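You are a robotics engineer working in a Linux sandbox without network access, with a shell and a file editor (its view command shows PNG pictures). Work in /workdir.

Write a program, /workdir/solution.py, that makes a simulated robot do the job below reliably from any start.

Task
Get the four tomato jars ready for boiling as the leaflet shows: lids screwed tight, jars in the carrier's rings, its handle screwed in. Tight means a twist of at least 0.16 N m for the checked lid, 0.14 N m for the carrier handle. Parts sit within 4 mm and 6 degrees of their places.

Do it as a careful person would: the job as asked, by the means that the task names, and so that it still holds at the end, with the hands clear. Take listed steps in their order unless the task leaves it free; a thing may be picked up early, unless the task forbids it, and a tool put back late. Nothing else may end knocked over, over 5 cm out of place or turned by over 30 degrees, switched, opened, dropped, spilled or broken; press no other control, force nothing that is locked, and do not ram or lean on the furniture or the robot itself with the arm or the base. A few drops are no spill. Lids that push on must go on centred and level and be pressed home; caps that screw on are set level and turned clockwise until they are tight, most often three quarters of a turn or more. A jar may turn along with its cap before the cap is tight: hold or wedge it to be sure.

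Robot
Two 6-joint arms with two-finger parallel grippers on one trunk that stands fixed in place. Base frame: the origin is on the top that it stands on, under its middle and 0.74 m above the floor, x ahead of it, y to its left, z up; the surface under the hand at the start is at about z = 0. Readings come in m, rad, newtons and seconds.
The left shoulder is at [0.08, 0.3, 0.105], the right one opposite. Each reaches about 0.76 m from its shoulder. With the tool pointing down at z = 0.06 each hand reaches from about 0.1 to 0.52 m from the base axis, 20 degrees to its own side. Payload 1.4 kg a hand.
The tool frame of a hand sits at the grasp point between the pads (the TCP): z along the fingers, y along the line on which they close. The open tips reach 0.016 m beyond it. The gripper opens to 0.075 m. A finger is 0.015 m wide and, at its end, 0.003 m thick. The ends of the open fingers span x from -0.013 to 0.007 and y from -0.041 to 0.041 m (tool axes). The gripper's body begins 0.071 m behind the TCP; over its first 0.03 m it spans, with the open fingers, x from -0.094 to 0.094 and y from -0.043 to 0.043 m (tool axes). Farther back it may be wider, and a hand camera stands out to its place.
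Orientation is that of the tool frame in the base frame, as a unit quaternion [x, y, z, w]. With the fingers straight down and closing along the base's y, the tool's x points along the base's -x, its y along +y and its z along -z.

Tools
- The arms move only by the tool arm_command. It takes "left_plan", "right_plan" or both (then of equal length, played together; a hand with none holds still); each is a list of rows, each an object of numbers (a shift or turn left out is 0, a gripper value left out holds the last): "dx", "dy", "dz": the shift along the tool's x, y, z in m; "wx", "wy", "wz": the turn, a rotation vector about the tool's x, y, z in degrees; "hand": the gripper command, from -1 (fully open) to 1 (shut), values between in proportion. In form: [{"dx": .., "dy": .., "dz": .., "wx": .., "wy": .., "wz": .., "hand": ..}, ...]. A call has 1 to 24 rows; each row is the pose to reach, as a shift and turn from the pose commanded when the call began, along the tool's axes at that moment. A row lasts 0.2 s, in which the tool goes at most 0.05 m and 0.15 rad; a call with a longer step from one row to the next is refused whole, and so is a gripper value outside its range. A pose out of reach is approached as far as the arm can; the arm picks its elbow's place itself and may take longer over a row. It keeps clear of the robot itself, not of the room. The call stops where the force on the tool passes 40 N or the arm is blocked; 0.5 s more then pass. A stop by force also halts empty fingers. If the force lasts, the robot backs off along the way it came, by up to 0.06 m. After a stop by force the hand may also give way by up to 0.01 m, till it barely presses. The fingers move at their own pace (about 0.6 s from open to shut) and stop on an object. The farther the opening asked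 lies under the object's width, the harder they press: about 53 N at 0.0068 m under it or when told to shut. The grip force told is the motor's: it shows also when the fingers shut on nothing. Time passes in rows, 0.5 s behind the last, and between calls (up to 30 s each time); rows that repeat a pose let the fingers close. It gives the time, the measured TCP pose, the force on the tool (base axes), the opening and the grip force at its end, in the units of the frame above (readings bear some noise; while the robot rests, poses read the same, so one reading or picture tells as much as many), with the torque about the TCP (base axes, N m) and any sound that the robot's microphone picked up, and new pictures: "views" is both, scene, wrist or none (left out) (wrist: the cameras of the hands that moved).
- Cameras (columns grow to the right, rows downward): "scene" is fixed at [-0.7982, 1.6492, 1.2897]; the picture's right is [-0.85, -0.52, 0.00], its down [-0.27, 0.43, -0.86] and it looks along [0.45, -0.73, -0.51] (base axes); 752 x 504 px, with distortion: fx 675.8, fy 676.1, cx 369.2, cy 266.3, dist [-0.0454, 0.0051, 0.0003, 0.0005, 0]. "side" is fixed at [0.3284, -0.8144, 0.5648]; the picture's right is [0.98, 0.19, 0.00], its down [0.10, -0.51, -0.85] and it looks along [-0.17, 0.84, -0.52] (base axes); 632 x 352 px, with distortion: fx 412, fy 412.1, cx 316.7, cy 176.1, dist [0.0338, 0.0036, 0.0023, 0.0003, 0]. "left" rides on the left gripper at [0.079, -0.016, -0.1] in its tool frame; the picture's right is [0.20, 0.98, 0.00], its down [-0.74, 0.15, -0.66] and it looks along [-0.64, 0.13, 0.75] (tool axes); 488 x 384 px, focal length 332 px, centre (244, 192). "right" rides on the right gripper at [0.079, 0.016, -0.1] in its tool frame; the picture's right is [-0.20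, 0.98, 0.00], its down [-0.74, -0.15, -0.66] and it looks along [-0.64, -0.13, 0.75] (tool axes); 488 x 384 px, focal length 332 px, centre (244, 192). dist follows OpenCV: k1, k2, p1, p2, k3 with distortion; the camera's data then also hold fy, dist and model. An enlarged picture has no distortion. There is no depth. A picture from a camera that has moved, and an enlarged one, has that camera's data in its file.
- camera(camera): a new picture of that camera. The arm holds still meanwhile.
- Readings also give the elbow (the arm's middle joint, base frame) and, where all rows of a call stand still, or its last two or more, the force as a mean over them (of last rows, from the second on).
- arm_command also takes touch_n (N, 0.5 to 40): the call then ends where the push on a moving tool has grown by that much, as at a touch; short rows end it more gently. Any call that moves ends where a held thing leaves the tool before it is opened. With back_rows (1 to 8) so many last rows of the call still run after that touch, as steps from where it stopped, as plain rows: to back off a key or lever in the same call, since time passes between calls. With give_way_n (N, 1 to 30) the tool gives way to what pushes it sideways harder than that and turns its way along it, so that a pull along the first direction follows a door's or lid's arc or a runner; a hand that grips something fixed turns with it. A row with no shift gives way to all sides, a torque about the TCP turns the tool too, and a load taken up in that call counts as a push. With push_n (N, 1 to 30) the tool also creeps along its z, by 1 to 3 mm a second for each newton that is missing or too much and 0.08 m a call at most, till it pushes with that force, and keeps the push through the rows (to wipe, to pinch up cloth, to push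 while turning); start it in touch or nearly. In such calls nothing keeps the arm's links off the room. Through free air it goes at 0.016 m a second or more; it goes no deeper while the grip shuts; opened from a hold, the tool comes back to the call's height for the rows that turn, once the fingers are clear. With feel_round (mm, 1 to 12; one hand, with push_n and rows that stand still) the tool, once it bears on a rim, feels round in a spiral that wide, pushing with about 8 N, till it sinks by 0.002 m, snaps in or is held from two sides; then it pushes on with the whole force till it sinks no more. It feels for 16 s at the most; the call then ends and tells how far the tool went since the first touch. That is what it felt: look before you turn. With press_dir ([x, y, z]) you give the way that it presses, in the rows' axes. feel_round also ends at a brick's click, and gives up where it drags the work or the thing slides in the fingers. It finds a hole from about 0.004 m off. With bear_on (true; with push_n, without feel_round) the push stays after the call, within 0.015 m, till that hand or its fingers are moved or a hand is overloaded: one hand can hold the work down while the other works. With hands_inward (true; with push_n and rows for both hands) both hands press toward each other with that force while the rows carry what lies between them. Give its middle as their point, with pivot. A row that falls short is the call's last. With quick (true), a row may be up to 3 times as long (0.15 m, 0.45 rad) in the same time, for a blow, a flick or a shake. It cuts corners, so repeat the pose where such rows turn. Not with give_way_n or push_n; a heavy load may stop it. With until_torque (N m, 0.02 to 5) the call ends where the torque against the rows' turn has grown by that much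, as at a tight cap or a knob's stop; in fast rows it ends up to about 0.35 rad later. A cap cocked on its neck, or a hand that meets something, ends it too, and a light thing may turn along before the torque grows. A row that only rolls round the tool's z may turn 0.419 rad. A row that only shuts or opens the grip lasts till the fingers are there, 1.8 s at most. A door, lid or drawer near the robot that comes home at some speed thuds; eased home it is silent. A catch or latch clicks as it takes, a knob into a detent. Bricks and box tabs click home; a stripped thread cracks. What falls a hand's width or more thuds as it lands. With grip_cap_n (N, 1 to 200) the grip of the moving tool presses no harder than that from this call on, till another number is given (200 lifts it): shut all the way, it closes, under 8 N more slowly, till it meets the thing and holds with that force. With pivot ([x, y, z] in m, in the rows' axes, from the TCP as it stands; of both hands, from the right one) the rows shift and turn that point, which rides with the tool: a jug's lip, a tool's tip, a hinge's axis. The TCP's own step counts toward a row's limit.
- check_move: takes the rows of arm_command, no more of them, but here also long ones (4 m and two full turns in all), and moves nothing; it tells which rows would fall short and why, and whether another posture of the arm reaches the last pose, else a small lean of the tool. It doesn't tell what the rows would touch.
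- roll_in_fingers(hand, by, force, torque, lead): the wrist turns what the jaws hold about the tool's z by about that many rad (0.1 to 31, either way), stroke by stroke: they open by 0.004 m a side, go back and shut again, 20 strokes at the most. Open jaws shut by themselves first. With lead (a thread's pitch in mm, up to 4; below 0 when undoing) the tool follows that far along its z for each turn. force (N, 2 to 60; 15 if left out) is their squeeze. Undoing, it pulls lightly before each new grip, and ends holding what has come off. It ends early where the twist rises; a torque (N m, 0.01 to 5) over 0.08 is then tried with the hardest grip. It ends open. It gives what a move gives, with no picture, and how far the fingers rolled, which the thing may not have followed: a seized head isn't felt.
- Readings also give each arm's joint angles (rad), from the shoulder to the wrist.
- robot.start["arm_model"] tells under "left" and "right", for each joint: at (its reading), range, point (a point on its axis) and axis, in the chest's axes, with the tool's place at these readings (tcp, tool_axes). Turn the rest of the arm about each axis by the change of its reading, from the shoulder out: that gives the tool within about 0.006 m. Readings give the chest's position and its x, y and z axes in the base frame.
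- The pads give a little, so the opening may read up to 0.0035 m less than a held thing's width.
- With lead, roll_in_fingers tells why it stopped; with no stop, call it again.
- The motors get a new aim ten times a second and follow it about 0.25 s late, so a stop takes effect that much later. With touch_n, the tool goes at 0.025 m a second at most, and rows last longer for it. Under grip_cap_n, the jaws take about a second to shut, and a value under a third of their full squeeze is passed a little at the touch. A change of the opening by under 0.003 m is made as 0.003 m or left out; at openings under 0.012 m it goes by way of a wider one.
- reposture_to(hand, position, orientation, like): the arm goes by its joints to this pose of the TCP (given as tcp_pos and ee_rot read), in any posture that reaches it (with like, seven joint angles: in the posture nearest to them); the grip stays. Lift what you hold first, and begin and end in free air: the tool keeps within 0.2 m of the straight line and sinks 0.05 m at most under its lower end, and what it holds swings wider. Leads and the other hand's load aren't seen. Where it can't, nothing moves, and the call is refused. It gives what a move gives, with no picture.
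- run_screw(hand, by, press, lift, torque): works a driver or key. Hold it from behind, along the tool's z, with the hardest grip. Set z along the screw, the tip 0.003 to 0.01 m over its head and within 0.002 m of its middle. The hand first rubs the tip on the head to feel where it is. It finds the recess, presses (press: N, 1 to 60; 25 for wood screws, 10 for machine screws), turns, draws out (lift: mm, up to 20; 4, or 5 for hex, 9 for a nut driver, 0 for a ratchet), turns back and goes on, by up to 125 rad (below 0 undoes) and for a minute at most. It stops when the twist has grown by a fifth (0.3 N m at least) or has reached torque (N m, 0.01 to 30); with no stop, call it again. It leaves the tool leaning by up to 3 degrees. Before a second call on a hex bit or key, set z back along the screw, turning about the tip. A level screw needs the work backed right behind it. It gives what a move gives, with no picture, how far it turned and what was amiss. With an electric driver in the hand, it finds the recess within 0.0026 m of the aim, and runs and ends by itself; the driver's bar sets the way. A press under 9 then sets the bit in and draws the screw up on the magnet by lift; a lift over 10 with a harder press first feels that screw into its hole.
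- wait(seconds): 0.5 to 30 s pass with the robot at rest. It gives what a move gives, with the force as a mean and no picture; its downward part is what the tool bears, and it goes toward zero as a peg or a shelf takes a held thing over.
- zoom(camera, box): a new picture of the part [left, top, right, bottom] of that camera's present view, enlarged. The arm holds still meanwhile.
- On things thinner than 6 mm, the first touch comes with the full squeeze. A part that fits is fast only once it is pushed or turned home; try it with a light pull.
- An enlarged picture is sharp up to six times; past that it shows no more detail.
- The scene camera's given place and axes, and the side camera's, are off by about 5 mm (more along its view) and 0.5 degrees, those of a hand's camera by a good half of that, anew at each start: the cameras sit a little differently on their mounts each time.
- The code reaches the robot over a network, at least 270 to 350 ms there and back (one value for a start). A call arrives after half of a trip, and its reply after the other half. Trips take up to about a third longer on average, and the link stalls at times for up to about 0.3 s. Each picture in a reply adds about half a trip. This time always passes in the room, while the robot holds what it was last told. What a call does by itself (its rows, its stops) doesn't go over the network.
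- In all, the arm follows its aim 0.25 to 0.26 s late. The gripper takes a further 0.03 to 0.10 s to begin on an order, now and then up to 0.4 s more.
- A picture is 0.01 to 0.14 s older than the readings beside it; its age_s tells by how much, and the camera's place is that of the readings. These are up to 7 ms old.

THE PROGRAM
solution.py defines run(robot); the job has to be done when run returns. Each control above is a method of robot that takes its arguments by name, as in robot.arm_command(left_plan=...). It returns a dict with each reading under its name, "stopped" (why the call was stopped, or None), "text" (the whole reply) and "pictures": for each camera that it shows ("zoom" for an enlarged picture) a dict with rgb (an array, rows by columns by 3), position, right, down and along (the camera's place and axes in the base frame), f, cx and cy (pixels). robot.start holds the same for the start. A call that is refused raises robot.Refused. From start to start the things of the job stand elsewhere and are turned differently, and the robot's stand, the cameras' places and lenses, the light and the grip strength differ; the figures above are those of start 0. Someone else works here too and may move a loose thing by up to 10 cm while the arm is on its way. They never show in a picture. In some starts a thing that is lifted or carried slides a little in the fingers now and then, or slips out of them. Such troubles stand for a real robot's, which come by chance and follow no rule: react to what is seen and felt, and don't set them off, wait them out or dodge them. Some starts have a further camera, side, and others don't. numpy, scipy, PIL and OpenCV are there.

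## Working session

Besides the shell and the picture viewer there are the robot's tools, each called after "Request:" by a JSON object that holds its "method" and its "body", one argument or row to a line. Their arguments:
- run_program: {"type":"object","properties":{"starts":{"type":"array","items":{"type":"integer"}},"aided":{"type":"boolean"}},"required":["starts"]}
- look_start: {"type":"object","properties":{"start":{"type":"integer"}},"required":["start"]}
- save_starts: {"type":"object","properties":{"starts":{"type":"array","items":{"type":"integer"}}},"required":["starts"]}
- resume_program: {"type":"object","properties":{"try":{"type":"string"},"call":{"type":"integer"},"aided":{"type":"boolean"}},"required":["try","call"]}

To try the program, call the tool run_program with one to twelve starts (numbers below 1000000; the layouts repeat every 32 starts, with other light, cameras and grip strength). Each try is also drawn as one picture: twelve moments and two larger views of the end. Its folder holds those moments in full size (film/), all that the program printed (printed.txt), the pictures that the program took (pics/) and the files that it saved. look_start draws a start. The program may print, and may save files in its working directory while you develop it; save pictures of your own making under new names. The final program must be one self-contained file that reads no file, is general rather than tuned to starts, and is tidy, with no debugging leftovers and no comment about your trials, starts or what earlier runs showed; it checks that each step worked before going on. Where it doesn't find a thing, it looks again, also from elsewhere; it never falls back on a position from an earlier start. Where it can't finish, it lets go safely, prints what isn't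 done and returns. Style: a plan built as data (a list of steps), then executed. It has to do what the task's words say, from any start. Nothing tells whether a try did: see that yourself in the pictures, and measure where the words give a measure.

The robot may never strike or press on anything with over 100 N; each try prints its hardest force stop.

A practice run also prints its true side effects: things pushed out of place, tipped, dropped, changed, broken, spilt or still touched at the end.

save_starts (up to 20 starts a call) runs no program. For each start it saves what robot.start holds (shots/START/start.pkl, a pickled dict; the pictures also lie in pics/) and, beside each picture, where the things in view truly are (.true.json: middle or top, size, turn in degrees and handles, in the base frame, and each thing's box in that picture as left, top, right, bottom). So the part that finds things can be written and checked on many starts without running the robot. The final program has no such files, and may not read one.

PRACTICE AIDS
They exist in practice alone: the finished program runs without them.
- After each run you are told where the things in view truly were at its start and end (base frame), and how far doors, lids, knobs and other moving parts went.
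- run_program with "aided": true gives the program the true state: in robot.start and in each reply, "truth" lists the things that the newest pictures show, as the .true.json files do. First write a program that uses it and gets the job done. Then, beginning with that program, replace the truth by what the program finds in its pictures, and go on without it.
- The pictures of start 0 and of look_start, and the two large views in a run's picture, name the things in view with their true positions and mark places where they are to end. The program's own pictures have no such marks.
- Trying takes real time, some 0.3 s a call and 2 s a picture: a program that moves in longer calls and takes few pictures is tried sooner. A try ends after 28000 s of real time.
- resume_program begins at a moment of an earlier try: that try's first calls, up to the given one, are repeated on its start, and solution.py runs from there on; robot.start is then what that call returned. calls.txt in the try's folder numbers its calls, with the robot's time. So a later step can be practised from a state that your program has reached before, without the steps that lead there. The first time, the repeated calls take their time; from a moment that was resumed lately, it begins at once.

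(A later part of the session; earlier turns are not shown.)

Request:
{"method": "run_program", "body": {
  "starts": [96000,96004,96005,96009,96010,96012,96014,96021,96027,96028,96030,96031]
}}

```text
start 96000: the program ran to its end; ended at 1989 s after 964 calls; force stops 0; side effects: none; picture: runs/048_start96000/film.png
truly, at the start (base frame, m): jar carrier middle [0.359, -0.011, 0.016], turned 177.0 degrees; tomato jar middle [0.298, 0.337, 0.051], turned -133.0 degrees; tomato jar middle [0.238, 0.196, 0.051], turned 99.0 degrees; tomato jar middle [0.414, 0.372, 0.051], turned 43.0 degrees; tomato jar middle [0.446, 0.115, 0.027], turned 2.0 degrees; checked lid middle [0.252, -0.179, 0.016], turned -90.0 degrees; checked lid middle [0.15, -0.223, 0.006], turned 98.0 degrees; checked lid middle [0.382, -0.17, 0.016], turned -123.0 degrees; checked lid middle [0.305, -0.278, 0.016], turned 177.0 degrees; carrier handle middle [0.459, -0.258, 0.02], turned -143.0 degrees; jar board middle [0.331, 0.28, 0.005], turned -86.0 degrees; lid board middle [0.337, -0.229, 0.011], turned -90.0 degrees; trivet base middle [0.575, 0.367, 0.011], turned -90.0 degrees; preserves leaflet middle [0.595, 0.027, 0.133], turned -90.0 degrees
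truly, at the end (base frame, m): jar carrier middle [0.361, -0.011, 0.016], turned 177.0 degrees; tomato jar middle [0.319, -0.048, 0.05], turned -168.0 degrees; tomato jar middle [0.404, 0.028, 0.05], turned 51.0 degrees; tomato jar middle [0.324, 0.029, 0.05], turned -116.0 degrees; tomato jar middle [0.399, -0.053, 0.05], turned 108.0 degrees; checked lid middle [0.404, 0.028, 0.087], turned 73.0 degrees; checked lid middle [0.324, 0.029, 0.087], turned -23.0 degrees; checked lid middle [0.399, -0.053, 0.087], turned -9.0 degrees; checked lid middle [0.319, -0.048, 0.087], turned -17.0 degrees; carrier handle middle [0.361, -0.011, 0.078], turned 172.0 degrees; jar board middle [0.331, 0.28, 0.005], turned -86.0 degrees; lid board middle [0.337, -0.229, 0.011], turned -90.0 degrees
Trying to set lid 2 on its jar: the lid is no longer where it was.
All done.

start 96004: the program ran to its end; ended at 3473 s after 1731 calls; force stops 0; side effects: none; picture: runs/048_start96004/film.png
truly, at the start (base frame, m): jar carrier middle [0.312, 0.121, 0.016], turned -104.0 degrees; tomato jar middle [0.313, 0.539, 0.027], turned 0.0 degrees; tomato jar middle [0.217, 0.339, 0.051], turned -147.0 degrees; tomato jar middle [0.311, 0.339, 0.051], turned 139.0 degrees; tomato jar middle [0.418, 0.333, 0.051], turned 46.0 degrees; checked lid middle [0.361, -0.068, 0.016], turned -172.0 degrees; checked lid middle [0.201, -0.223, 0.012], turned -94.0 degrees; checked lid middle [0.446, -0.075, 0.016], turned 74.0 degrees; checked lid middle [0.393, -0.218, 0.016], turned 130.0 degrees; carrier handle middle [0.46, -0.173, 0.024], turned 96.0 degrees; jar board middle [0.323, 0.369, 0.005], turned -93.0 degrees; lid board middle [0.335, -0.123, 0.011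], turned -90.0 degrees; preserves leaflet middle [0.595, 0.127, 0.133], turned -90.0 degrees; trivet base middle [0.575, 0.467, 0.011], turned -90.0 degrees
truly, at the end (base frame, m): jar carrier middle [0.308, 0.124, 0.016], turned -101.0 degrees; tomato jar middle [0.274, 0.172, 0.05], turned 72.0 degrees; tomato jar middle [0.342, 0.161, 0.056], turned -94.0 degrees; tomato jar middle [0.342, 0.076, 0.05], turned 103.0 degrees; tomato jar middle [0.26, 0.09, 0.05], turned 147.0 degrees; checked lid middle [0.342, 0.076, 0.087], turned -102.0 degrees; checked lid middle [0.201, -0.223, 0.012], turned -94.0 degrees; checked lid middle [0.452, 0.098, 0.006], turned 167.0 degrees; checked lid middle [0.393, -0.218, 0.016], turned 130.0 degrees; carrier handle middle [0.454, -0.174, 0.024], turned -180.0 degrees; jar board middle [0.323, 0.369, 0.005], turned -93.0 degrees; lid board middle [0.335, -0.123, 0.011], turned -90.0 degrees
Trying to set lid 2 on its jar: the lid did not go into its place.
Trying to put the lid down: the left arm has no room for the lid.
Trying to put the lid down: the left arm has no room for the lid.
Trying to put the lid down: the left arm has no room for the lid.
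Trying to put the lid down: the left arm has no room for the lid.
Trying to put the lid down: the left arm has no room for the lid.
Trying to put the lid down: the left arm has no room for the lid.
Trying to put the lid down: the left arm has no room for the lid.
Trying to put the lid down: the left arm has no room for the lid.
Trying to put the lid down: the left arm has no room for the lid.
Trying to set lid 2 on its jar: the jar is no longer where it was.
Trying to stand jar 2 in its ring: the carrier is no longer where it was.
Trying to stand jar 2 in its ring: the carrier is no longer where it was.
Trying to stand jar 2 in its ring: the carrier is no longer where it was.
Trying to stand jar 2 in its ring: the carrier is no longer where it was.
Trying to stand jar 2 in its ring: the carrier is no longer where it was.
Trying to stand jar 2 in its ring: the carrier is no longer where it was.
Not done: stand jar 2 in its ring; set lid 2 on its jar; screw lid 2 down; tighten lid 2; set lid 3 on its jar; screw lid 3 down; tighten lid 3; set lid 4 on its jar; screw lid 4 down; tighten lid 4; set the handle on its stud; screw the handle tight

start 96005: the program ran to its end; ended at 1844 s after 878 calls; force stops 0; side effects: none; picture: runs/048_start96005/film.png
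truly, at the start (base frame, m): jar carrier middle [0.35, 0.117, 0.016], turned -69.0 degrees; tomato jar middle [0.215, 0.48, 0.051], turned 96.0 degrees; tomato jar middle [0.236, 0.305, 0.051], turned -85.0 degrees; tomato jar middle [0.343, 0.442, 0.051], turned 93.0 degrees; tomato jar middle [0.345, 0.362, 0.051], turned 75.0 degrees; checked lid middle [0.244, -0.075, 0.016], turned -92.0 degrees; checked lid middle [0.272, -0.216, 0.016], turned -100.0 degrees; checked lid middle [0.362, -0.089, 0.016], turned 59.0 degrees; checked lid middle [0.433, -0.228, 0.014], turned -59.0 degrees; carrier handle middle [0.449, -0.125, 0.02], turned -40.0 degrees; jar board middle [0.337, 0.39, 0.005], turned -86.0 degrees; lid board middle [0.327, -0.128, 0.011], turned -92.0 degrees; preserves leaflet middle [0.595, 0.127, 0.133], turned -90.0 degrees; trivet base middle [0.575, 0.467, 0.011], turned -90.0 degrees
truly, at the end (base frame, m): jar carrier middle [0.353, 0.115, 0.016], turned -70.0 degrees; tomato jar middle [0.303, 0.14, 0.05], turned -92.0 degrees; tomato jar middle [0.405, 0.089, 0.05], turned -35.0 degrees; tomato jar middle [0.379, 0.166, 0.05], turned -120.0 degrees; tomato jar middle [0.33, 0.064, 0.05], turned 5.0 degrees; checked lid middle [0.33, 0.064, 0.087], turned -162.0 degrees; checked lid middle [0.379, 0.166, 0.087], turned 68.0 degrees; checked lid middle [0.405, 0.089, 0.087], turned 10.0 degrees; checked lid middle [0.303, 0.14, 0.087], turned -180.0 degrees; carrier handle middle [0.353, 0.115, 0.078], turned 61.0 degrees; jar board middle [0.337, 0.39, 0.005], turned -86.0 degrees; lid board middle [0.327, -0.128, 0.011], turned -92.0 degrees
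All done.

start 96009: the program ran to its end; ended at 1975 s after 983 calls; force stops 0; side effects: none; picture: runs/048_start96009/film.png
truly, at the start (base frame, m): jar carrier middle [0.319, 0.065, 0.016], turned 178.0 degrees; tomato jar middle [0.262, 0.296, 0.051], turned -149.0 degrees; tomato jar middle [0.174, 0.245, 0.051], turned -51.0 degrees; tomato jar middle [0.355, 0.476, 0.027], turned -175.0 degrees; tomato jar middle [0.378, 0.221, 0.051], turned -144.0 degrees; checked lid middle [0.173, -0.099, 0.016], turned 42.0 degrees; checked lid middle [0.068, -0.149, 0.006], turned 87.0 degrees; checked lid middle [0.27, -0.122, 0.016], turned 68.0 degrees; checked lid middle [0.254, -0.278, 0.016], turned -129.0 degrees; carrier handle middle [0.421, -0.263, 0.019], turned 1.0 degrees; jar board middle [0.26, 0.3, 0.005], turned -85.0 degrees; lid board middle [0.293, -0.183, 0.011], turned -95.0 degrees; trivet base middle [0.525, 0.417, 0.011], turned -90.0 degrees; preserves leaflet middle [0.552, 0.068, 0.133], turned -90.0 degrees
truly, at the end (base frame, m): jar carrier middle [0.32, 0.063, 0.016], turned 177.0 degrees; tomato jar middle [0.278, 0.024, 0.05], turned 34.0 degrees; tomato jar middle [0.363, 0.101, 0.05], turned -23.0 degrees; tomato jar middle [0.284, 0.105, 0.05], turned -110.0 degrees; tomato jar middle [0.359, 0.021, 0.05], turned 134.0 degrees; checked lid middle [0.363, 0.101, 0.087], turned 100.0 degrees; checked lid middle [0.278, 0.024, 0.087], turned -20.0 degrees; checked lid middle [0.359, 0.021, 0.087], turned 135.0 degrees; checked lid middle [0.284, 0.105, 0.087], turned -145.0 degrees; carrier handle middle [0.32, 0.063, 0.078], turned -173.0 degrees; jar board middle [0.26, 0.3, 0.005], turned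 -85.0 degrees; lid board middle [0.293, -0.183, 0.011], turned -95.0 degrees; trivet base middle [0.525, 0.417, 0.011], turned -90.0 degrees
Trying to set lid 3 on its jar: the lid is no longer where it was.
All done.

start 96010: the program ran to its end; ended at 1907 s after 936 calls; force stops 0; side effects: none; picture: runs/048_start96010/film.png
truly, at the start (base frame, m): jar carrier middle [0.372, 0.013, 0.016], turned 13.0 degrees; tomato jar middle [0.308, 0.333, 0.051], turned -65.0 degrees; tomato jar middle [0.211, 0.237, 0.051], turned -174.0 degrees; tomato jar middle [0.412, 0.419, 0.027], turned -179.0 degrees; tomato jar middle [0.36, 0.203, 0.051], turned -92.0 degrees; checked lid middle [0.205, -0.115, 0.012], turned -94.0 degrees; checked lid middle [0.222, -0.327, 0.013], turned 59.0 degrees; checked lid middle [0.43, -0.166, 0.016], turned 150.0 degrees; checked lid middle [0.327, -0.231, 0.016], turned 143.0 degrees; carrier handle middle [0.438, -0.27, 0.02], turned -100.0 degrees; jar board middle [0.301, 0.255, 0.005], turned -92.0 degrees; lid board middle [0.335, -0.223, 0.011], turned -90.0 degrees; trivet base middle [0.575, 0.367, 0.011], turned -90.0 degrees; preserves leaflet middle [0.599, 0.025, 0.133], turned -90.0 degrees; stave board middle [0.215, 0.317, -0.252], turned -90.0 degrees; hoop board middle [0.215, -0.263, -0.26], turned -90.0 degrees
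truly, at the end (base frame, m): jar carrier middle [0.374, 0.013, 0.016], turned 12.0 degrees; tomato jar middle [0.406, 0.061, 0.05], turned -82.0 degrees; tomato jar middle [0.344, -0.034, 0.05], turned 160.0 degrees; tomato jar middle [0.328, 0.043, 0.05], turned -106.0 degrees; tomato jar middle [0.423, -0.019, 0.05], turned 153.0 degrees; checked lid middle [0.344, -0.034, 0.087], turned -127.0 degrees; checked lid middle [0.406, 0.061, 0.087], turned -85.0 degrees; checked lid middle [0.423, -0.019, 0.087], turned -77.0 degrees; checked lid middle [0.328, 0.043, 0.087], turned -93.0 degrees; carrier handle middle [0.374, 0.013, 0.078], turned -174.0 degrees; jar board middle [0.301, 0.255, 0.005], turned -92.0 degrees; lid board middle [0.335, -0.223, 0.011], turned -90.0 degrees
All done.

start 96012: the program ran to its end; ended at 2032 s after 981 calls; force stops 0; side effects: none; picture: runs/048_start96012/film.png
truly, at the start (base frame, m): jar carrier middle [0.35, 0.136, 0.016], turned 7.0 degrees; tomato jar middle [0.302, 0.547, 0.027], turned 175.0 degrees; tomato jar middle [0.259, 0.307, 0.051], turned -163.0 degrees; tomato jar middle [0.419, 0.454, 0.051], turned 34.0 degrees; tomato jar middle [0.413, 0.297, 0.051], turned -76.0 degrees; checked lid middle [0.25, -0.073, 0.016], turned -90.0 degrees; checked lid middle [0.108, -0.128, 0.006], turned 15.0 degrees; checked lid middle [0.344, -0.058, 0.016], turned 62.0 degrees; checked lid middle [0.364, -0.225, 0.016], turned -79.0 degrees; carrier handle middle [0.448, -0.159, 0.02], turned -20.0 degrees; jar board middle [0.335, 0.377, 0.005], turned -90.0 degrees; lid board middle [0.335, -0.123, 0.011], turned -90.0 degrees; preserves leaflet middle [0.593, 0.132, 0.133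], turned -90.0 degrees; trivet base middle [0.575, 0.467, 0.011], turned -90.0 degrees; oak stave middle [0.34, 0.45, -0.212], turned -90.0 degrees; oak stave middle [0.275, 0.45, -0.212], turned -90.0 degrees
truly, at the end (base frame, m): jar carrier middle [0.351, 0.135, 0.016], turned 7.0 degrees; tomato jar middle [0.308, 0.171, 0.05], turned 31.0 degrees; tomato jar middle [0.388, 0.181, 0.05], turned -86.0 degrees; tomato jar middle [0.319, 0.089, 0.05], turned -64.0 degrees; tomato jar middle [0.398, 0.1, 0.05], turned -138.0 degrees; checked lid middle [0.388, 0.181, 0.087], turned -91.0 degrees; checked lid middle [0.319, 0.089, 0.087], turned -98.0 degrees; checked lid middle [0.398, 0.1, 0.087], turned 106.0 degrees; checked lid middle [0.308, 0.171, 0.087], turned -31.0 degrees; carrier handle middle [0.351, 0.135, 0.078], turned -91.0 degrees; jar board middle [0.335, 0.377, 0.005], turned -90.0 degrees; lid board middle [0.335, -0.123, 0.011], turned -90.0 degrees
Trying to set lid 2 on its jar: the lid is no longer where it was.
All done.

start 96014: the program ran to its end; ended at 1961 s after 926 calls; force stops 0; side effects: none; picture: runs/048_start96014/film.png
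truly, at the start (base frame, m): jar carrier middle [0.335, 0.026, 0.016], turned -90.0 degrees; tomato jar middle [0.255, 0.371, 0.051], turned 6.0 degrees; tomato jar middle [0.26, 0.255, 0.051], turned 37.0 degrees; tomato jar middle [0.388, 0.234, 0.051], turned 113.0 degrees; tomato jar middle [0.252, 0.137, 0.028], turned 152.0 degrees; checked lid middle [0.454, -0.325, 0.014], turned 104.0 degrees; checked lid middle [0.264, -0.225, 0.016], turned 173.0 degrees; checked lid middle [0.418, -0.127, 0.016], turned 25.0 degrees; checked lid middle [0.354, -0.221, 0.016], turned 130.0 degrees; carrier handle middle [0.374, -0.325, 0.02], turned -76.0 degrees; jar board middle [0.327, 0.281, 0.005], turned -90.0 degrees; lid board middle [0.348, -0.224, 0.011], turned -88.0 degrees; trivet base middle [0.575, 0.367, 0.011], turned -90.0 degrees; preserves leaflet middle [0.595, 0.027, 0.133], turned -90.0 degrees
truly, at the end (base frame, m): jar carrier middle [0.337, 0.027, 0.016], turned -90.0 degrees; tomato jar middle [0.298, 0.067, 0.05], turned -154.0 degrees; tomato jar middle [0.378, 0.068, 0.05], turned 101.0 degrees; tomato jar middle [0.297, -0.015, 0.05], turned -159.0 degrees; tomato jar middle [0.379, -0.014, 0.05], turned -133.0 degrees; checked lid middle [0.298, 0.067, 0.087], turned -71.0 degrees; checked lid middle [0.378, 0.068, 0.087], turned -33.0 degrees; checked lid middle [0.379, -0.014, 0.087], turned -158.0 degrees; checked lid middle [0.297, -0.015, 0.087], turned -82.0 degrees; carrier handle middle [0.337, 0.027, 0.078], turned -143.0 degrees; jar board middle [0.327, 0.281, 0.005], turned -90.0 degrees; lid board middle [0.348, -0.224, 0.011], turned -88.0 degrees
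All done.

start 96021: the program ran to its end; ended at 1878 s after 918 calls; force stops 0; side effects: none; picture: runs/048_start96021/film.png
truly, at the start (base frame, m): jar carrier middle [0.319, 0.051, 0.016], turned -93.0 degrees; tomato jar middle [0.209, 0.285, 0.051], turned -50.0 degrees; tomato jar middle [0.126, 0.139, 0.028], turned -107.0 degrees; tomato jar middle [0.434, 0.307, 0.051], turned 91.0 degrees; tomato jar middle [0.359, 0.25, 0.051], turned 79.0 degrees; checked lid middle [0.335, -0.223, 0.016], turned -172.0 degrees; checked lid middle [0.206, -0.325, 0.013], turned 110.0 degrees; checked lid middle [0.302, -0.135, 0.016], turned 80.0 degrees; checked lid middle [0.457, -0.285, 0.013], turned -152.0 degrees; carrier handle middle [0.377, -0.119, 0.019], turned 145.0 degrees; jar board middle [0.334, 0.277, 0.005], turned -88.0 degrees; lid board middle [0.317, -0.22, 0.011], turned -90.0 degrees; trivet base middle [0.575, 0.367, 0.011], turned -90.0 degrees; preserves leaflet middle [0.594, 0.039, 0.133], turned -90.0 degrees
truly, at the end (base frame, m): jar carrier middle [0.322, 0.05, 0.016], turned -93.0 degrees; tomato jar middle [0.363, 0.089, 0.05], turned -15.0 degrees; tomato jar middle [0.285, 0.091, 0.05], turned 26.0 degrees; tomato jar middle [0.281, 0.013, 0.05], turned 57.0 degrees; tomato jar middle [0.362, 0.007, 0.05], turned -23.0 degrees; checked lid middle [0.363, 0.089, 0.087], turned -18.0 degrees; checked lid middle [0.285, 0.091, 0.087], turned 44.0 degrees; checked lid middle [0.362, 0.007, 0.087], turned 141.0 degrees; checked lid middle [0.281, 0.013, 0.087], turned -55.0 degrees; carrier handle middle [0.322, 0.05, 0.078], turned -174.0 degrees; jar board middle [0.334, 0.277, 0.005],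 turned -88.0 degrees; lid board middle [0.317, -0.22, 0.011], turned -90.0 degrees
All done.

start 96027: the program ran to its end; ended at 2113 s after 998 calls; force stops 0; side effects: none; picture: runs/048_start96027/film.png
truly, at the start (base frame, m): jar carrier middle [0.239, 0.116, 0.016], turned 176.0 degrees; tomato jar middle [0.264, 0.544, 0.027], turned -177.0 degrees; tomato jar middle [0.207, 0.355, 0.051], turned 180.0 degrees; tomato jar middle [0.423, 0.42, 0.051], turned -86.0 degrees; tomato jar middle [0.385, 0.308, 0.051], turned 90.0 degrees; checked lid middle [0.216, -0.059, 0.016], turned 141.0 degrees; checked lid middle [0.059, -0.108, 0.006], turned 178.0 degrees; checked lid middle [0.352, -0.124, 0.016], turned 140.0 degrees; checked lid middle [0.37, -0.214, 0.016], turned 138.0 degrees; carrier handle middle [0.432, -0.022, 0.019], turned 58.0 degrees; jar board middle [0.335, 0.377, 0.005], turned -90.0 degrees; lid board middle [0.335, -0.123, 0.011], turned -90.0 degrees; preserves leaflet middle [0.593, 0.152, 0.133], turned -90.0 degrees; trivet base middle [0.575, 0.467, 0.011], turned -90.0 degrees
truly, at the end (base frame, m): jar carrier middle [0.24, 0.116, 0.016], turned 176.0 degrees; tomato jar middle [0.204, 0.158, 0.05], turned -102.0 degrees; tomato jar middle [0.279, 0.073, 0.05], turned -44.0 degrees; tomato jar middle [0.198, 0.078, 0.05], turned -146.0 degrees; tomato jar middle [0.282, 0.155, 0.05], turned -138.0 degrees; checked lid middle [0.279, 0.073, 0.087], turned -148.0 degrees; checked lid middle [0.198, 0.078, 0.087], turned 74.0 degrees; checked lid middle [0.282, 0.155, 0.087], turned -140.0 degrees; checked lid middle [0.204, 0.158, 0.087], turned -143.0 degrees; carrier handle middle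 [0.24, 0.116, 0.078], turned -85.0 degrees; jar board middle [0.335, 0.377, 0.005], turned -90.0 degrees; lid board middle [0.335, -0.123, 0.011], turned -90.0 degrees
Trying to set the handle on its stud: the handle slipped out of the fingers.
All done.

start 96028: the program ran to its end; ended at 1667 s after 837 calls; force stops 0; side effects: none; picture: runs/048_start96028/film.png
truly, at the start (base frame, m): jar carrier middle [0.298, 0.145, 0.016], turned 167.0 degrees; tomato jar middle [0.3, 0.474, 0.051], turned -5.0 degrees; tomato jar middle [0.242, 0.332, 0.051], turned 103.0 degrees; tomato jar middle [0.397, 0.449, 0.051], turned -15.0 degrees; tomato jar middle [0.386, 0.345, 0.051], turned -64.0 degrees; checked lid middle [0.205, -0.017, 0.012], turned -3.0 degrees; checked lid middle [0.164, -0.164, 0.006], turned 128.0 degrees; checked lid middle [0.43, -0.231, 0.014], turned -77.0 degrees; checked lid middle [0.34, -0.014, 0.013], turned 99.0 degrees; carrier handle middle [0.338, -0.14, 0.024], turned 101.0 degrees; jar board middle [0.337, 0.377, 0.005], turned -87.0 degrees; lid board middle [0.335, -0.123, 0.011], turned -90.0 degrees; preserves leaflet middle [0.597, 0.15, 0.133], turned -89.0 degrees; trivet base middle [0.575, 0.467, 0.011], turned -90.0 degrees
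truly, at the end (base frame, m): jar carrier middle [0.301, 0.147, 0.016], turned 167.0 degrees; tomato jar middle [0.269, 0.196, 0.05], turned 37.0 degrees; tomato jar middle [0.33, 0.098, 0.05], turned -83.0 degrees; tomato jar middle [0.253, 0.116, 0.05], turned -105.0 degrees; tomato jar middle [0.349, 0.177, 0.05], turned 85.0 degrees; checked lid middle [0.349, 0.177, 0.087], turned -154.0 degrees; checked lid middle [0.253, 0.116, 0.087], turned 167.0 degrees; checked lid middle [0.269, 0.196, 0.087], turned -44.0 degrees; checked lid middle [0.33, 0.098, 0.087], turned 77.0 degrees; carrier handle middle [0.301, 0.147, 0.078], turned -86.0 degrees; jar board middle [0.337, 0.378, 0.005], turned -87.0 degrees; lid board middle [0.335, -0.123, 0.011], turned -90.0 degrees
All done.

start 96030: the program ran to its end; ended at 1889 s after 884 calls; force stops 0; side effects: none; picture: runs/048_start96030/film.png
truly, at the start (base frame, m): jar carrier middle [0.335, 0.027, 0.016], turned -90.0 degrees; tomato jar middle [0.218, 0.32, 0.051], turned 49.0 degrees; tomato jar middle [0.205, 0.193, 0.051], turned 64.0 degrees; tomato jar middle [0.364, 0.431, 0.028], turned -3.0 degrees; tomato jar middle [0.382, 0.255, 0.051], turned 134.0 degrees; checked lid middle [0.257, -0.122, 0.014], turned 170.0 degrees; checked lid middle [0.211, -0.226, 0.014], turned -37.0 degrees; checked lid middle [0.351, -0.176, 0.016], turned -48.0 degrees; checked lid middle [0.411, -0.283, 0.016], turned 60.0 degrees; carrier handle middle [0.423, -0.144, 0.02], turned -169.0 degrees; jar board middle [0.314, 0.269, 0.005], turned -93.0 degrees; lid board middle [0.348, -0.226, 0.011], turned -88.0 degrees; trivet base middle [0.575, 0.367, 0.011], turned -90.0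 degrees; preserves leaflet middle [0.595, 0.027, 0.133], turned -90.0 degrees; stave board middle [0.215, 0.317, -0.252], turned -90.0 degrees
truly, at the end (base frame, m): jar carrier middle [0.337, 0.027, 0.016], turned -89.0 degrees; tomato jar middle [0.299, -0.015, 0.05], turned -157.0 degrees; tomato jar middle [0.378, -0.014, 0.05], turned 26.0 degrees; tomato jar middle [0.296, 0.068, 0.05], turned 60.0 degrees; tomato jar middle [0.378, 0.069, 0.05], turned 73.0 degrees; checked lid middle [0.378, -0.014, 0.087], turned 86.0 degrees; checked lid middle [0.299, -0.015, 0.087], turned -150.0 degrees; checked lid middle [0.378, 0.069, 0.087], turned -55.0 degrees; checked lid middle [0.296, 0.068, 0.087], turned 177.0 degrees; carrier handle middle [0.337, 0.027, 0.078], turned -140.0 degrees; jar board middle [0.314, 0.269, 0.005], turned -93.0 degrees; lid board middle [0.348, -0.226, 0.011], turned -88.0 degrees
All done.

start 96031: the program ran to its end; ended at 2610 s after 1302 calls; force stops 0; side effects: none; picture: runs/048_start96031/film.png
truly, at the start (base frame, m): jar carrier middle [0.375, 0.021, 0.016], turned 93.0 degrees; tomato jar middle [0.302, 0.328, 0.051], turned -156.0 degrees; tomato jar middle [0.282, 0.11, 0.027], turned 158.0 degrees; tomato jar middle [0.43, 0.351, 0.051], turned 10.0 degrees; tomato jar middle [0.386, 0.19, 0.051], turned 2.0 degrees; checked lid middle [0.235, -0.126, 0.016], turned -10.0 degrees; checked lid middle [0.232, -0.279, 0.016], turned 55.0 degrees; checked lid middle [0.443, -0.126, 0.015], turned -56.0 degrees; checked lid middle [0.388, -0.287, 0.016], turned -107.0 degrees; carrier handle middle [0.342, -0.178, 0.024], turned 92.0 degrees; jar board middle [0.342, 0.284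, 0.005], turned -88.0 degrees; lid board middle [0.335, -0.223, 0.011], turned -90.0 degrees; trivet base middle [0.575, 0.367, 0.011], turned -90.0 degrees; preserves leaflet middle [0.595, 0.027, 0.133], turned -90.0 degrees
truly, at the end (base frame, m): jar carrier middle [0.366, -0.041, 0.016], turned 61.0 degrees; tomato jar middle [0.311, -0.056, 0.05], turned 99.0 degrees; tomato jar middle [0.383, -0.096, 0.05], turned 5.0 degrees; tomato jar middle [0.351, 0.012, 0.05], turned -49.0 degrees; tomato jar middle [0.42, -0.024, 0.05], turned -111.0 degrees; checked lid middle [0.42, -0.024, 0.087], turned 65.0 degrees; checked lid middle [0.351, 0.012, 0.087], turned 84.0 degrees; checked lid middle [0.383, -0.096, 0.087], turned -118.0 degrees; checked lid middle [0.311, -0.056, 0.087], turned -3.0 degrees; carrier handle middle [0.366, -0.041, 0.078], turned -114.0 degrees; jar board middle [0.342, 0.284, 0.005], turned -88.0 degrees; lid board middle [0.331, -0.234, 0.011], turned -91.0 degrees
Trying to stand jar 1 in its ring: the jar slipped out of the fingers.
Trying to stand jar 1 in its ring: the jar did not go into its place.
All done.
```

View /workdir/runs/048_start96004/film.png

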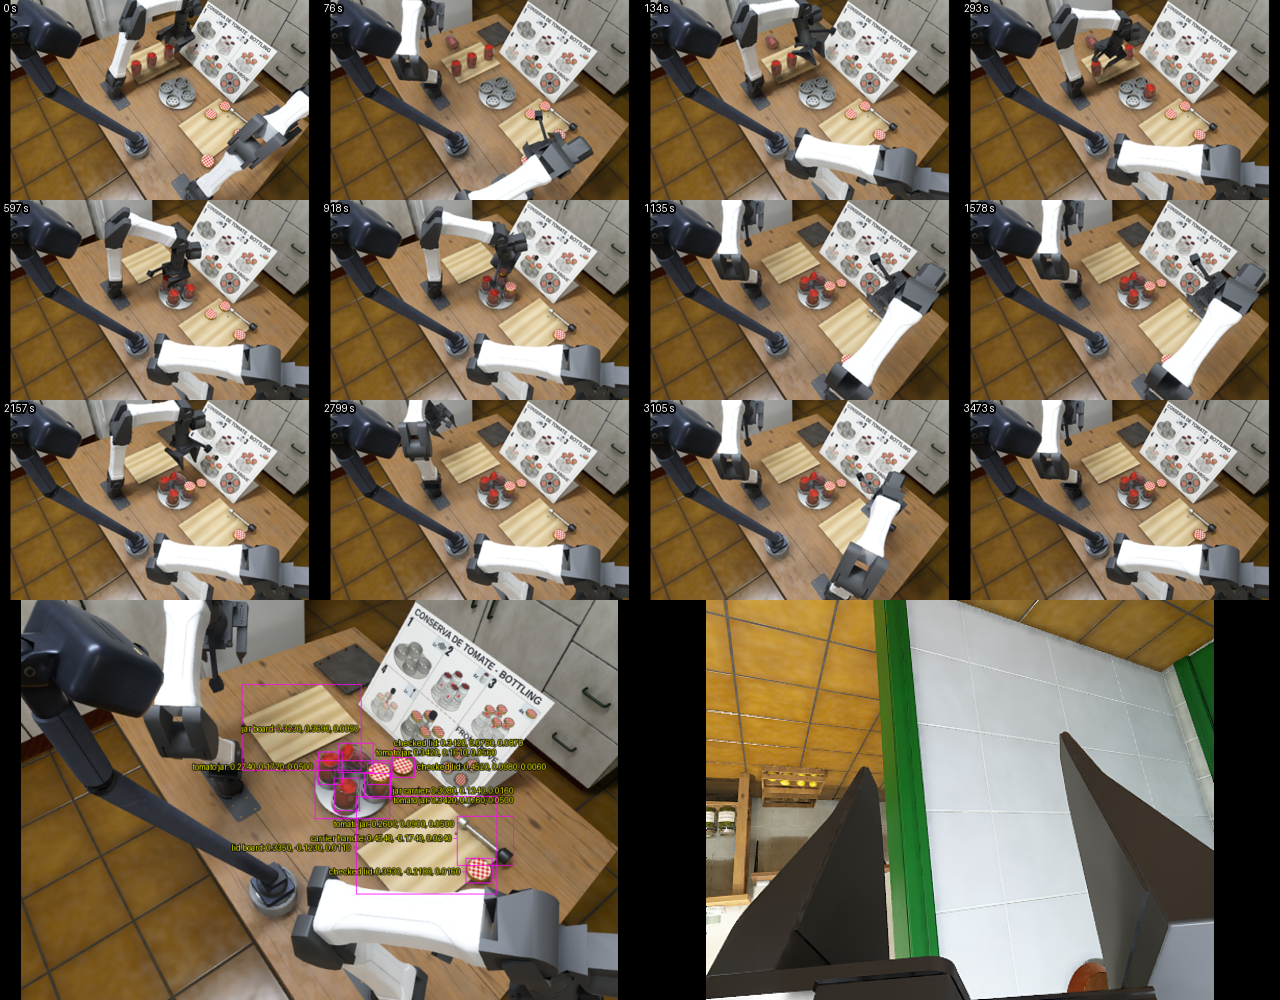

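View /workdir/runs/048_start96031/film.png

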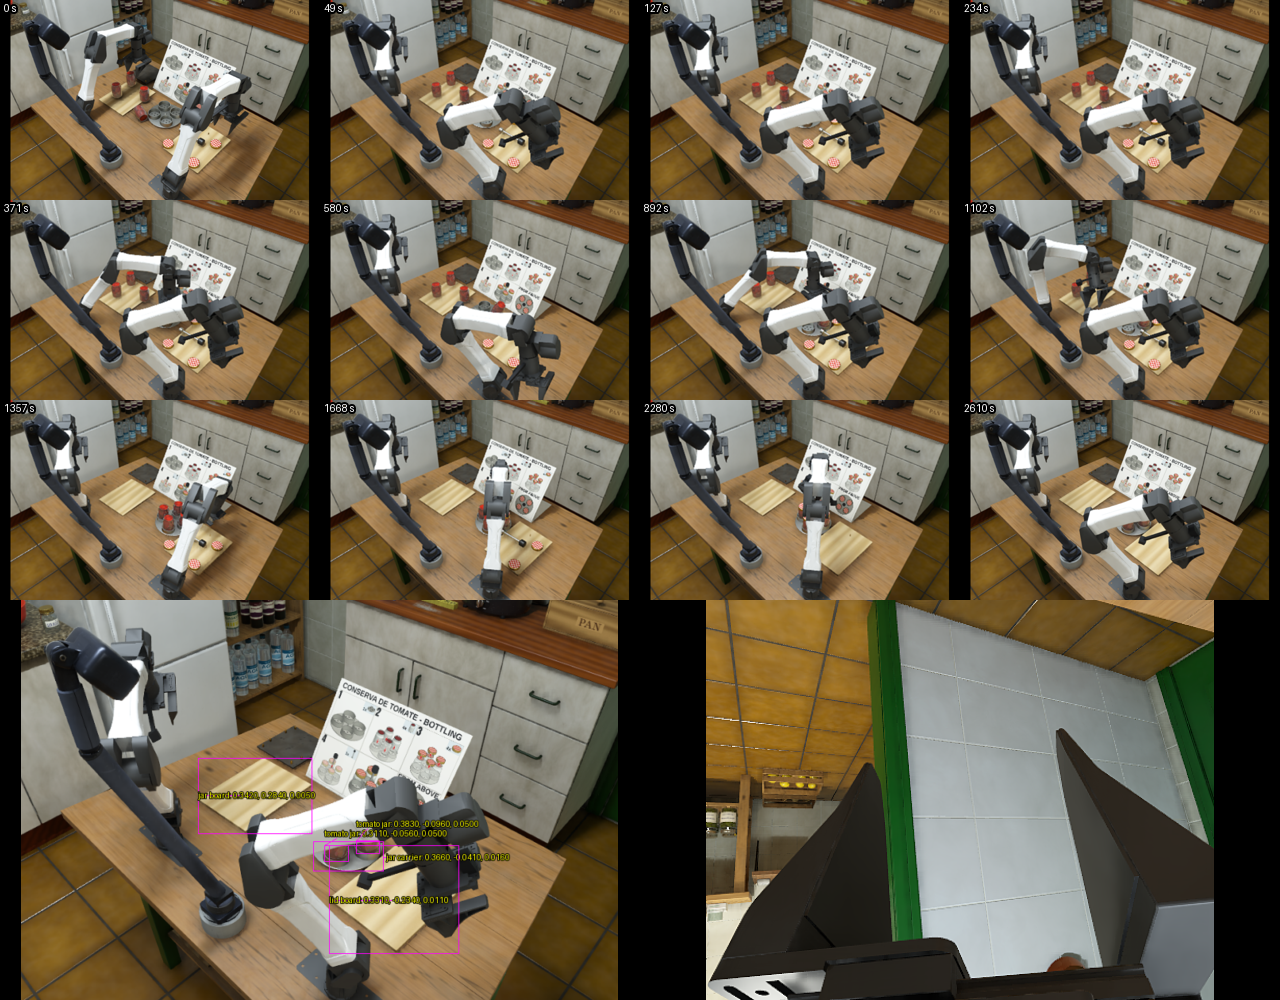

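```bash
cd /workdir; wc -l src/*; cat dev/build.py; ls runs/048_start96004 runs/048_start96004/film; ls runs/048_start96004/pics | wc -l; head -30 runs/048_start96004/calls.txt
```

```text
      0 src/__pycache__
    195 src/a_geom.py
    157 src/b_space.py
    239 src/c_arm.py
    161 src/d_calib.py
    242 src/e_see.py
    233 src/f_find.py
    263 src/g_cell.py
    233 src/h_plan.py
    324 src/i_skill.py
    330 src/j_main.py
   2377 total
import glob,sys,re
parts=[]
for f in sorted(glob.glob('/workdir/src/[a-j]_*.py')):
    parts.append(''.join(l for l in open(f) if not l.rstrip().endswith('# DEV')).strip('\n'))
s='\n\n\n'.join(parts)+'\n'
assert 'trace(' not in s
compile(s,'solution.py','exec')
open('/workdir/final.py','w').write(s)
if sys.argv[1]=='final': open('/workdir/solution.py','w').write(s)
else: open('/workdir/solution.py','w').write(f"import sys\nsys.path[:0]=['/workdir/src','/workdir/dev']\nfrom {sys.argv[1]} import run\n")
print(len(s.split('\n')),'lines')
runs/048_start96004:
calls.txt
film
film.png
pics
printed.txt
solution.py

runs/048_start96004/film:
00_0s.png
01_76s.png
02_134s.png
03_293s.png
04_597s.png
05_918s.png
06_1135s.png
07_1578s.png
08_2157s.png
09_2799s.png
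10_3105s.png
11_3473s.png
1344
1 1.7 s arm_command
2 3.6 s arm_command
3 6.5 s arm_command
4 10.2 s arm_command
5 10.5 s camera
6 13.8 s arm_command
7 14.1 s camera
8 20.1 s arm_command
9 23.2 s arm_command
10 23.6 s camera
11 25.9 s arm_command
12 26.2 s camera
13 28.9 s arm_command
14 29.3 s camera
15 32.1 s arm_command
16 32.5 s camera
17 34.9 s arm_command
18 35.3 s camera
19 37.3 s arm_command
20 37.7 s camera
21 39.9 s arm_command
22 40.4 s camera
23 43.5 s arm_command
24 43.9 s camera
25 46.1 s arm_command
26 46.5 s camera
27 50.3 s arm_command
28 53.7 s arm_command
29 54.1 s camera
30 57.4 s arm_commandwc: src/__pycache__: Is a directory
```

```bash
cd /workdir && cat src/i_skill.py
```

```text
from h_plan import *  # DEV
# ---------------------------------------------------------------------------
# Picking up, setting down and screwing
# ---------------------------------------------------------------------------

FAST, SLOW = 0.1, 0.035  # rad a row, along a thread and at its end


def best_hold(cell, arm, thing, places, grip, rise=LIFT):
    """The best of these places for a grip, and the tool's pose there."""
    T, cost = holds(cell, arm, thing, places, grip, rise)
    if np.isinf(cost.min()):
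        raise Trouble(f"the {arm.hand} arm has no room for the {thing.kind.name}")
    return places[cost.argmin()], T[cost.argmin()]


def same_hold(T, place, grip):
    """The tool's pose for a grip on a part at this place that is turned most like T."""
    options = place @ turn(2, rad(np.arange(0, 360, 0.25))) @ grip.T
    return options[norm((options - T)[:, :3, :3].reshape(-1, 9)).argmin()]


def room_above(cell, arm, T, rise):
    """A pose above T for the loaded hand: by rise at least, and above the jars if the arm can."""
    poses = lifted(T, np.arange(rise, max(rise, 0.17 - T[2, 3]) + 0.005, 0.01)[:, None])
    space = Space(arm, cell.shapes(arm), arm.width, arm.held.grip.carrying(arm.held.thing.kind))
    return poses[max(np.cumprod(space.rate(poses, 0.06)[1] > 0.004).sum() - 1, 0)]


def stand_before(cell, arm, grip, T, alone=True):
    if alone:
        cell.park(cell.other(arm))
    with cell.risking(T):
        cell.go(arm, inverse(arm.hand, backed(T, grip.back))[0], grip.opening)


def close_fingers(arm, grip, name):
    arm.set_grip(grip.width - 0.01)
    trace("closed", arm)  # DEV
    if not -0.005 < arm.width - grip.width < 0.002:
        arm.set_grip(grip.opening)
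        raise Trouble(f"the fingers did not close on the {name} as they should")


def take_hold(cell, arm, grip, T, name):
    """Move the open hand along its fingers to T, and close it there."""
    with cell.risking(T):
        arm.settle(backed(T, grip.back), 0.002, 4)
        if not arm.feel_toward(T):
            arm.settle(T)
        trace("at grip", arm, T)  # DEV
        if norm((arm.T - T)[:3, 3]) > 0.005:
            raise Trouble(f"the fingers met something on their way to the {name}")
        close_fingers(arm, grip, name)


def open_fingers(arm, grip, push=0):
    """Open, and take back a push at the same time."""
    arm.send(raised(arm.aim, 0.0002 * push)[None], grip=1 - 2 * grip.opening / OPENING)
    arm.aim = arm.read


def pick_up(cell, arm, thing, grip):
    """Take a part; tells False, with nothing touched, when a last look does not show it where it was."""
    T = best_hold(cell, arm, thing, thing.T[None], grip)[1]
    stand_before(cell, arm, grip, T)
    view = cell.view(arm, thing.at, thing.kind.half + 0.03)
    if thing.in_sight(view) > 0.5:
        shown = follow_up(thing, thing.views + [view])
        trace("last look", thing, shown)  # DEV
        if not shown and (thing.missed_at is None or norm(thing.at - thing.missed_at) > 0.005):
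            thing.missed_at = thing.at
            return False
        T = same_hold(T, thing.T, grip)
    take_hold(cell, arm, grip, T, thing.kind.name)
    arm.held = Held(thing, grip.as_it_lies(inv(arm.T) @ thing.T))
    if arm.glide(room_above(cell, arm, arm.T, LIFT), 0.015) not in (None, FELL_SHORT):
        raise Trouble(f"the {thing.kind.name} did not come up")
    return True


def look_in_hand(cell, arm, base=None):
    """Measure anew how the held part sits in the fingers, and where the part below it is, as far as they show."""
    thing, grip = arm.held.thing, arm.held.grip
    view = cell.view(arm)
    thing.T = view.tool @ inv(grip.T)
    tilt = 0.12 if thing.kind is LID else 0.01
    shown = thing.kind is not HANDLE and thing.in_sight(view) > 0.4 and follow_up(thing, [view], [0.004, 0.004, tilt, tilt], 0.01)
    if thing.kind is LID and (T := fit_checks(view, thing.T)) is not None:
        thing.T, shown = T, True
        trace("checks")  # DEV
    if shown:
        arm.held.grip = grip.as_it_lies(inv(view.tool) @ thing.T)
    trace("in hand", thing, shown, untwist(grip.T @ inv(arm.held.grip.T)) * [1e3, 1e3, 1e3, 57, 57, 57])  # DEV
    if base is not None:
        view.hide(thing.spheres())
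        if base.in_sight(view) > 0.35:
            shown = follow_up(base, [view], [0.003, 0.0005, 0.002, 0.002])
            trace("base", base, shown)  # DEV


def bring_over(cell, arm, places, rise=LIFT, base=None):
    """Bring the held part high over the best of these places, which go with the base; returns the tool's goal."""
    thing = arm.held.thing
    cell.park(cell.other(arm))
    for _ in range(3):
        grip, was = arm.held.grip, base and base.at
        place, T = best_hold(cell, arm, thing, places, grip, rise)
        cell.go(arm, inverse(arm.hand, room_above(cell, arm, T, rise))[0])
        look_in_hand(cell, arm, base)
        if base is not None:
            places = place = pose((base.at - was) * [1, 1, 0]) @ place[None]
        if angle(grip.T[2, :3], arm.held.grip.T[2, :3]) < 0.06:
            break
    T = same_hold(T, place.reshape(4, 4), arm.held.grip)
    arm.settle(raised(T, arm.T[2, 3] - T[2, 3]), 0.002, 2)
    return T


def hover(arm, T, height):
    """Come down to a height over T. Each of the last steps corrects the one before, so no joint has to turn back."""
    if arm.glide(raised(T, min(height + 0.011, arm.T[2, 3] - T[2, 3])), 0.012):
        raise Trouble(f"the {arm.held.thing.kind.name} was stopped on its way down")
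    for left in (0.008, 0.0055, 0.0035, 0.002, 0.001, 0.0005, 0):
        arm.settle(raised(T, height + left), 0, 1)
        if left < 0.003 and norm((arm.T - T)[:2, 3]) < 0.0006:
            break
    trace("hover", arm, raised(T, height))  # DEV


def let_go(arm):
    thing, grip = arm.held.thing, arm.held.grip
    thing.T, thing.views, arm.held = arm.T @ inv(grip.T), [], None
    open_fingers(arm, grip)
    arm.glide(backed(thing.T @ grip.T, grip.back), 0.015)
    return thing


def put_down(cell, arm, places):
    """Put the held part on the best of these free places."""
    T = bring_over(cell, arm, places)
    with cell.risking(T):
        hover(arm, T, 0.014)
        met = arm.lower(T[2, 3] - 0.018)
        trace("down", arm, T, met, arm.held.thing)  # DEV
        if not met or arm.T[2, 3] - T[2, 3] > 0.012:
            raise Trouble(f"the {arm.held.thing.kind.name} did not come to rest where it should")
    let_go(arm)


def land(cell, arm, T, rim):
    """Lower the held part toward T; returns the share of the rim's height by which its highest side stays up."""
    thing, level = arm.held.thing, (T @ inv(arm.held.grip.T))[2, 3]
    if not arm.lower(T[2, 3] - 0.012):
        raise Trouble(f"the {thing.kind.name} met nothing to rest on")
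    for push in (10, 0):
        look_in_hand(cell, arm)
        share = (thing.at[2] + thing.kind.radius * norm(thing.T[:2, 2]) - level) / rim
        trace("down", arm, T, thing, round(float(share), 2))  # DEV
        if not push or not 0.25 < share < 0.8:
            return share
        arm.press(push, 5)


def put_home(cell, arm, T, rim, play):
    """Lower the held part into its seat, where the tool is at T. The seat has a rim so high, and so much play.

    A part that lands on the rim is lifted and tried at the likeliest spot that is left; it leans away from the seat."""
    thing, place = arm.held.thing, (T @ inv(arm.held.grip.T))[:3, 3]
    spots = chart(place, 4 * play, play / 4, place[2]).reshape(-1, 3)
    chance = np.exp(-norm(spots - place) / (0.6 * play))
    with cell.risking(T):
        for k in range(8):
            hover(arm, T, rim + play / 2)
            over = (arm.T @ inv(arm.held.grip.T))[:3, 3]
            if land(cell, arm, T, rim) < 0.5 + 0.03 * k:
                return
            away = (np.array([over, thing.at])[:, None] - spots) * [1, 1, 0]
            chance *= (0.02 + ramp(norm(away).min(0), 0.5 * play, 1.5 * play)) * (0.2 + ramp(unit(away[1]) @ thing.T[:3, 2], 0, 0.1))
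            arm.glide(raised(arm.T, 0.014), 0.012)
            T = same_hold(T, pose(spots[chance.argmax()]), arm.held.grip)
            if Space(arm, cell.shapes(arm), arm.held.grip.opening).rate(T[None], 0.005)[1][0] < -0.004:
                break
        raise Trouble(f"the {thing.kind.name} did not go into its place")


def watch_stud(cell, holder, T):
    """Bring the free arm to where it sees the stud while the holder goes down to T; returns its view and the stud's top."""
    arm, near = cell.other(holder), apply(cell.carrier, STUD_TOP * Z)
    low = [robot_shape(holder.hand, inverse(holder.hand, raised(T, by))[0], holder.width) for by in (0, 0.05, 0.1)]
    shapes, screens = cell.shapes(arm) + low + holder.held.thing.shapes(), cell.obstacles([holder.held.thing]) + low
    tried = np.zeros((0, 1, 3))
    for _ in range(3):
        q = cell.vantage(arm, near, near, (0.27, 0.31, 0.35, 0.4), (0.28, 0.35, 0.43), shapes, screens,
                         lambda ways: 4 * ramp(angle(ways, tried), 0.3, 0.1).sum(0))[1]
        if q is None:
            break
        cell.go(arm, q, OPENING)
        view = cell.view(arm, near + 0.01 * Z, 0.035)
        stud, score = match_edges(view, STUD_END, near, 0.008)
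        trace("stud", (stud, stud - near, view.T[:3, 3] - near), round(float(score), 2))  # DEV
        if score > 0.35:
            return view, stud
        tried = np.r_[tried, [[view.T[:3, 3] - near]]]
    raise Trouble("did not get to see the stud")


def set_on_stud(cell, arm, T):
    """Lower the held handle to T under the other arm's eye. Where its socket lands on top of the stud, aim better."""
    watcher, knob = cell.other(arm), apply(T @ inv(arm.held.grip.T), arm.held.grip.height * Z)
    empty, stud = watch_stud(cell, arm, T)

    def socket_at(*heights):
        """For each height of its end over the stud's top, how far the socket is seen beside the stud, and how clearly."""
        view = cell.view(watcher, apply(cell.carrier, (STUD_TOP + 0.01) * Z), 0.035)
        found = [match_edges(view, SOCKET_END, stud + height * Z, 0.018, empty) for height in heights]
        trace("socket", *[w for socket, score in found for w in ((socket - stud) * 1e3, round(float(score), 2))])  # DEV
        if max(score for _, score in found) < 0.1:
            raise Trouble("lost sight of the handle's socket")
        return [((socket - stud) * [1, 1, 0], score) for socket, score in found]

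    def landing():
        """How far beside the stud the socket has landed, and whether it looks sunk onto it."""
        (off, on_top), (sunk_off, sunk) = socket_at(0, THREAD_TOP - STUD_TOP)
        return off, sunk > on_top and norm(sunk_off) < 0.003

    def swung(T, off):
        """The handle can only swing about its knob in the fingers, so that is how it is steered."""
        return pose(knob) @ twist(np.r_[0, 0, 0, np.cross(Z, off) / (knob[2] - THREAD_TOP)]) @ pose(-knob) @ T

    def sink(height, lead):
        """Press down from this height over T, aiming so far ahead, as far as the handle goes."""
        while True:
            arm.play(raised(T, height - np.array([[0.002], [lead]])))
            was, height = height, arm.T[2, 3] - T[2, 3]
            trace("rub", 0, np.zeros(2), np.zeros(2), (arm.T - T)[:3, 3] * 1e3, arm.held.thing)  # DEV
            if height > was - 0.0008 or height < -0.01:
                return height

    if arm.feel_toward(raised(T, 0.018), 0.012):
        raise Trouble("the handle met something on its way down")
    hover(arm, T, 0.016)
    T, top, creep = swung(T, socket_at(0.008)[0][0]), 0.008, np.zeros(3)
    for k in range(20):
        arm.play(raised(T, top + np.array([[0.012], [0.01], [0.006], [0.003]])))
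        height = sink(top + 0.002, 0.0075)
        off, sunk = landing()
        top = max(height, top)
        if not sunk and norm(off) < 0.003:
            arm.play(pose(0.002 * np.r_[CIRCLE[::8], CIRCLE[::8], [0 * Z]] + (height - 0.005) * Z) @ T)
            was, height = height, sink(height, 0.013 - 2 * norm(off))
            sunk = height < was - 0.002 and landing()[1]
        if sunk and height < top - 0.004:
            return cell.park(watcher)
        arm.play(raised(T, top + np.array([[0.004], [0.01]])))
        creep += 0.3 * (k > 0) * np.clip(off, -0.003, 0.003)
        T = swung(T, 0.7 * off + creep)
    raise Trouble("the handle did not find its stud")


def fetch(cell, thing, goals, rise=LIFT):
    """Take a part in such a grip that it can be brought to a goal, after putting it down as often as that needs.

    A lying jar whose ends can't be seen is first laid in the open."""
    for _ in range(7):
        arm = first_move(cell, thing, goals, rise)[1] if thing.views else cell.nearer_arm(thing.at)
        if not cell.inspect(arm, thing, 3):
            raise Trouble(f"the {thing.kind.name} is no longer where it was")
        known = thing.kind is not JAR or thing.upright or thing.mouth_seen
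        aims = goals if known else free_places(cell, thing, JAR.rests[1], 40)
        cost, arm, grip, place = first_move(cell, thing, aims, rise, known)
        trace("plan", thing, round(cost, 2), arm.hand, (GRIPS[thing.kind] + CRAMPED_GRIPS[thing.kind] + WEDGED_GRIPS[thing.kind]).index(grip), None if place is None else (place[:3, 3], place[:3, 2]))  # DEV
        if np.isinf(cost):
            break
        if pick_up(cell, arm, thing, grip):
            if place is None and known:
                return arm
            put_down(cell, arm, aims if place is None else place[None])
    raise Trouble(f"found no way to bring the {thing.kind.name} to its place")


def about(point, angles):
    """Turns about the upright axis through a point."""
    return pose(point) @ turn(2, angles) @ pose(-point)


def stroke(arm, grip, length, pace, push, torque):
    """Press the gripped part down and turn it clockwise; returns how far, and whether the torque ended it."""
    arm.press(push, 3 + push // 7)
    start = arm.T
    angles = np.linspace(0, -length, min(int(np.ceil(abs(length) / pace)), 23) + 1)[1:]
    stopped = arm.play(about((start @ inv(grip.T))[:3, 3], angles) @ start, until_torque=torque, **arm.pressing(push))
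    turned = start[:3, :3] @ arm.T[:3, :3].T
    trace("stroke", arm, round(float(np.degrees(np.arctan2(turned[1, 0], turned[0, 0])))), stopped and stopped[:60])  # DEV
    return np.arctan2(turned[1, 0], turned[0, 0]), bool(stopped) and "torque" in stopped


def screw(cell, thing, strokes, most, push, torques, give, helper=None):
    """Screw a part down, by `most` rad at most; tells whether it came to a stop.

    A stroke has to end on the first torque, and a further one on the second with no more than some give (rad)."""
    arm, grip, first, length = strokes
    trace("strokes", arm.hand, round(float(np.degrees(np.arctan2(grip.T[0, 2], -grip.T[2, 2])))), round(float(np.degrees(length))))  # DEV
    stand_before(cell, arm, grip, first, not helper)
    take_hold(cell, arm, grip, first, thing.kind.name)
    stops = 0
    while True:
        step = SLOW if stops or helper else FAST
        turned, stopped = stroke(arm, grip, min(length, 22 * step, most + 0.1), step, push, torques[stops > 0])
        tight = stopped and stops > 0 and turned < give * stops
        stops = stopped * (1 + stops * bool(turned < 0.3))
        thing.turned, most = thing.turned + turned, most - max(turned, 0.2)
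        open_fingers(arm, grip, push)
        if helper:
            helper.take_readings(arm.reply)
            if helper.width < 2 * JAR_R - 0.007:
                raise Trouble("the jar slipped out of the fingers that held it still")
        if tight or most < 0:
            break
        arm.play(about(thing.at, np.linspace(-turned, 0, int(abs(turned) / 0.135) + 2)) @ first)
        arm.settle(first, 0.001)
        close_fingers(arm, grip, thing.kind.name)
    arm.glide(backed(about(thing.at, -turned) @ first, grip.back), 0.015)
    return tight
```

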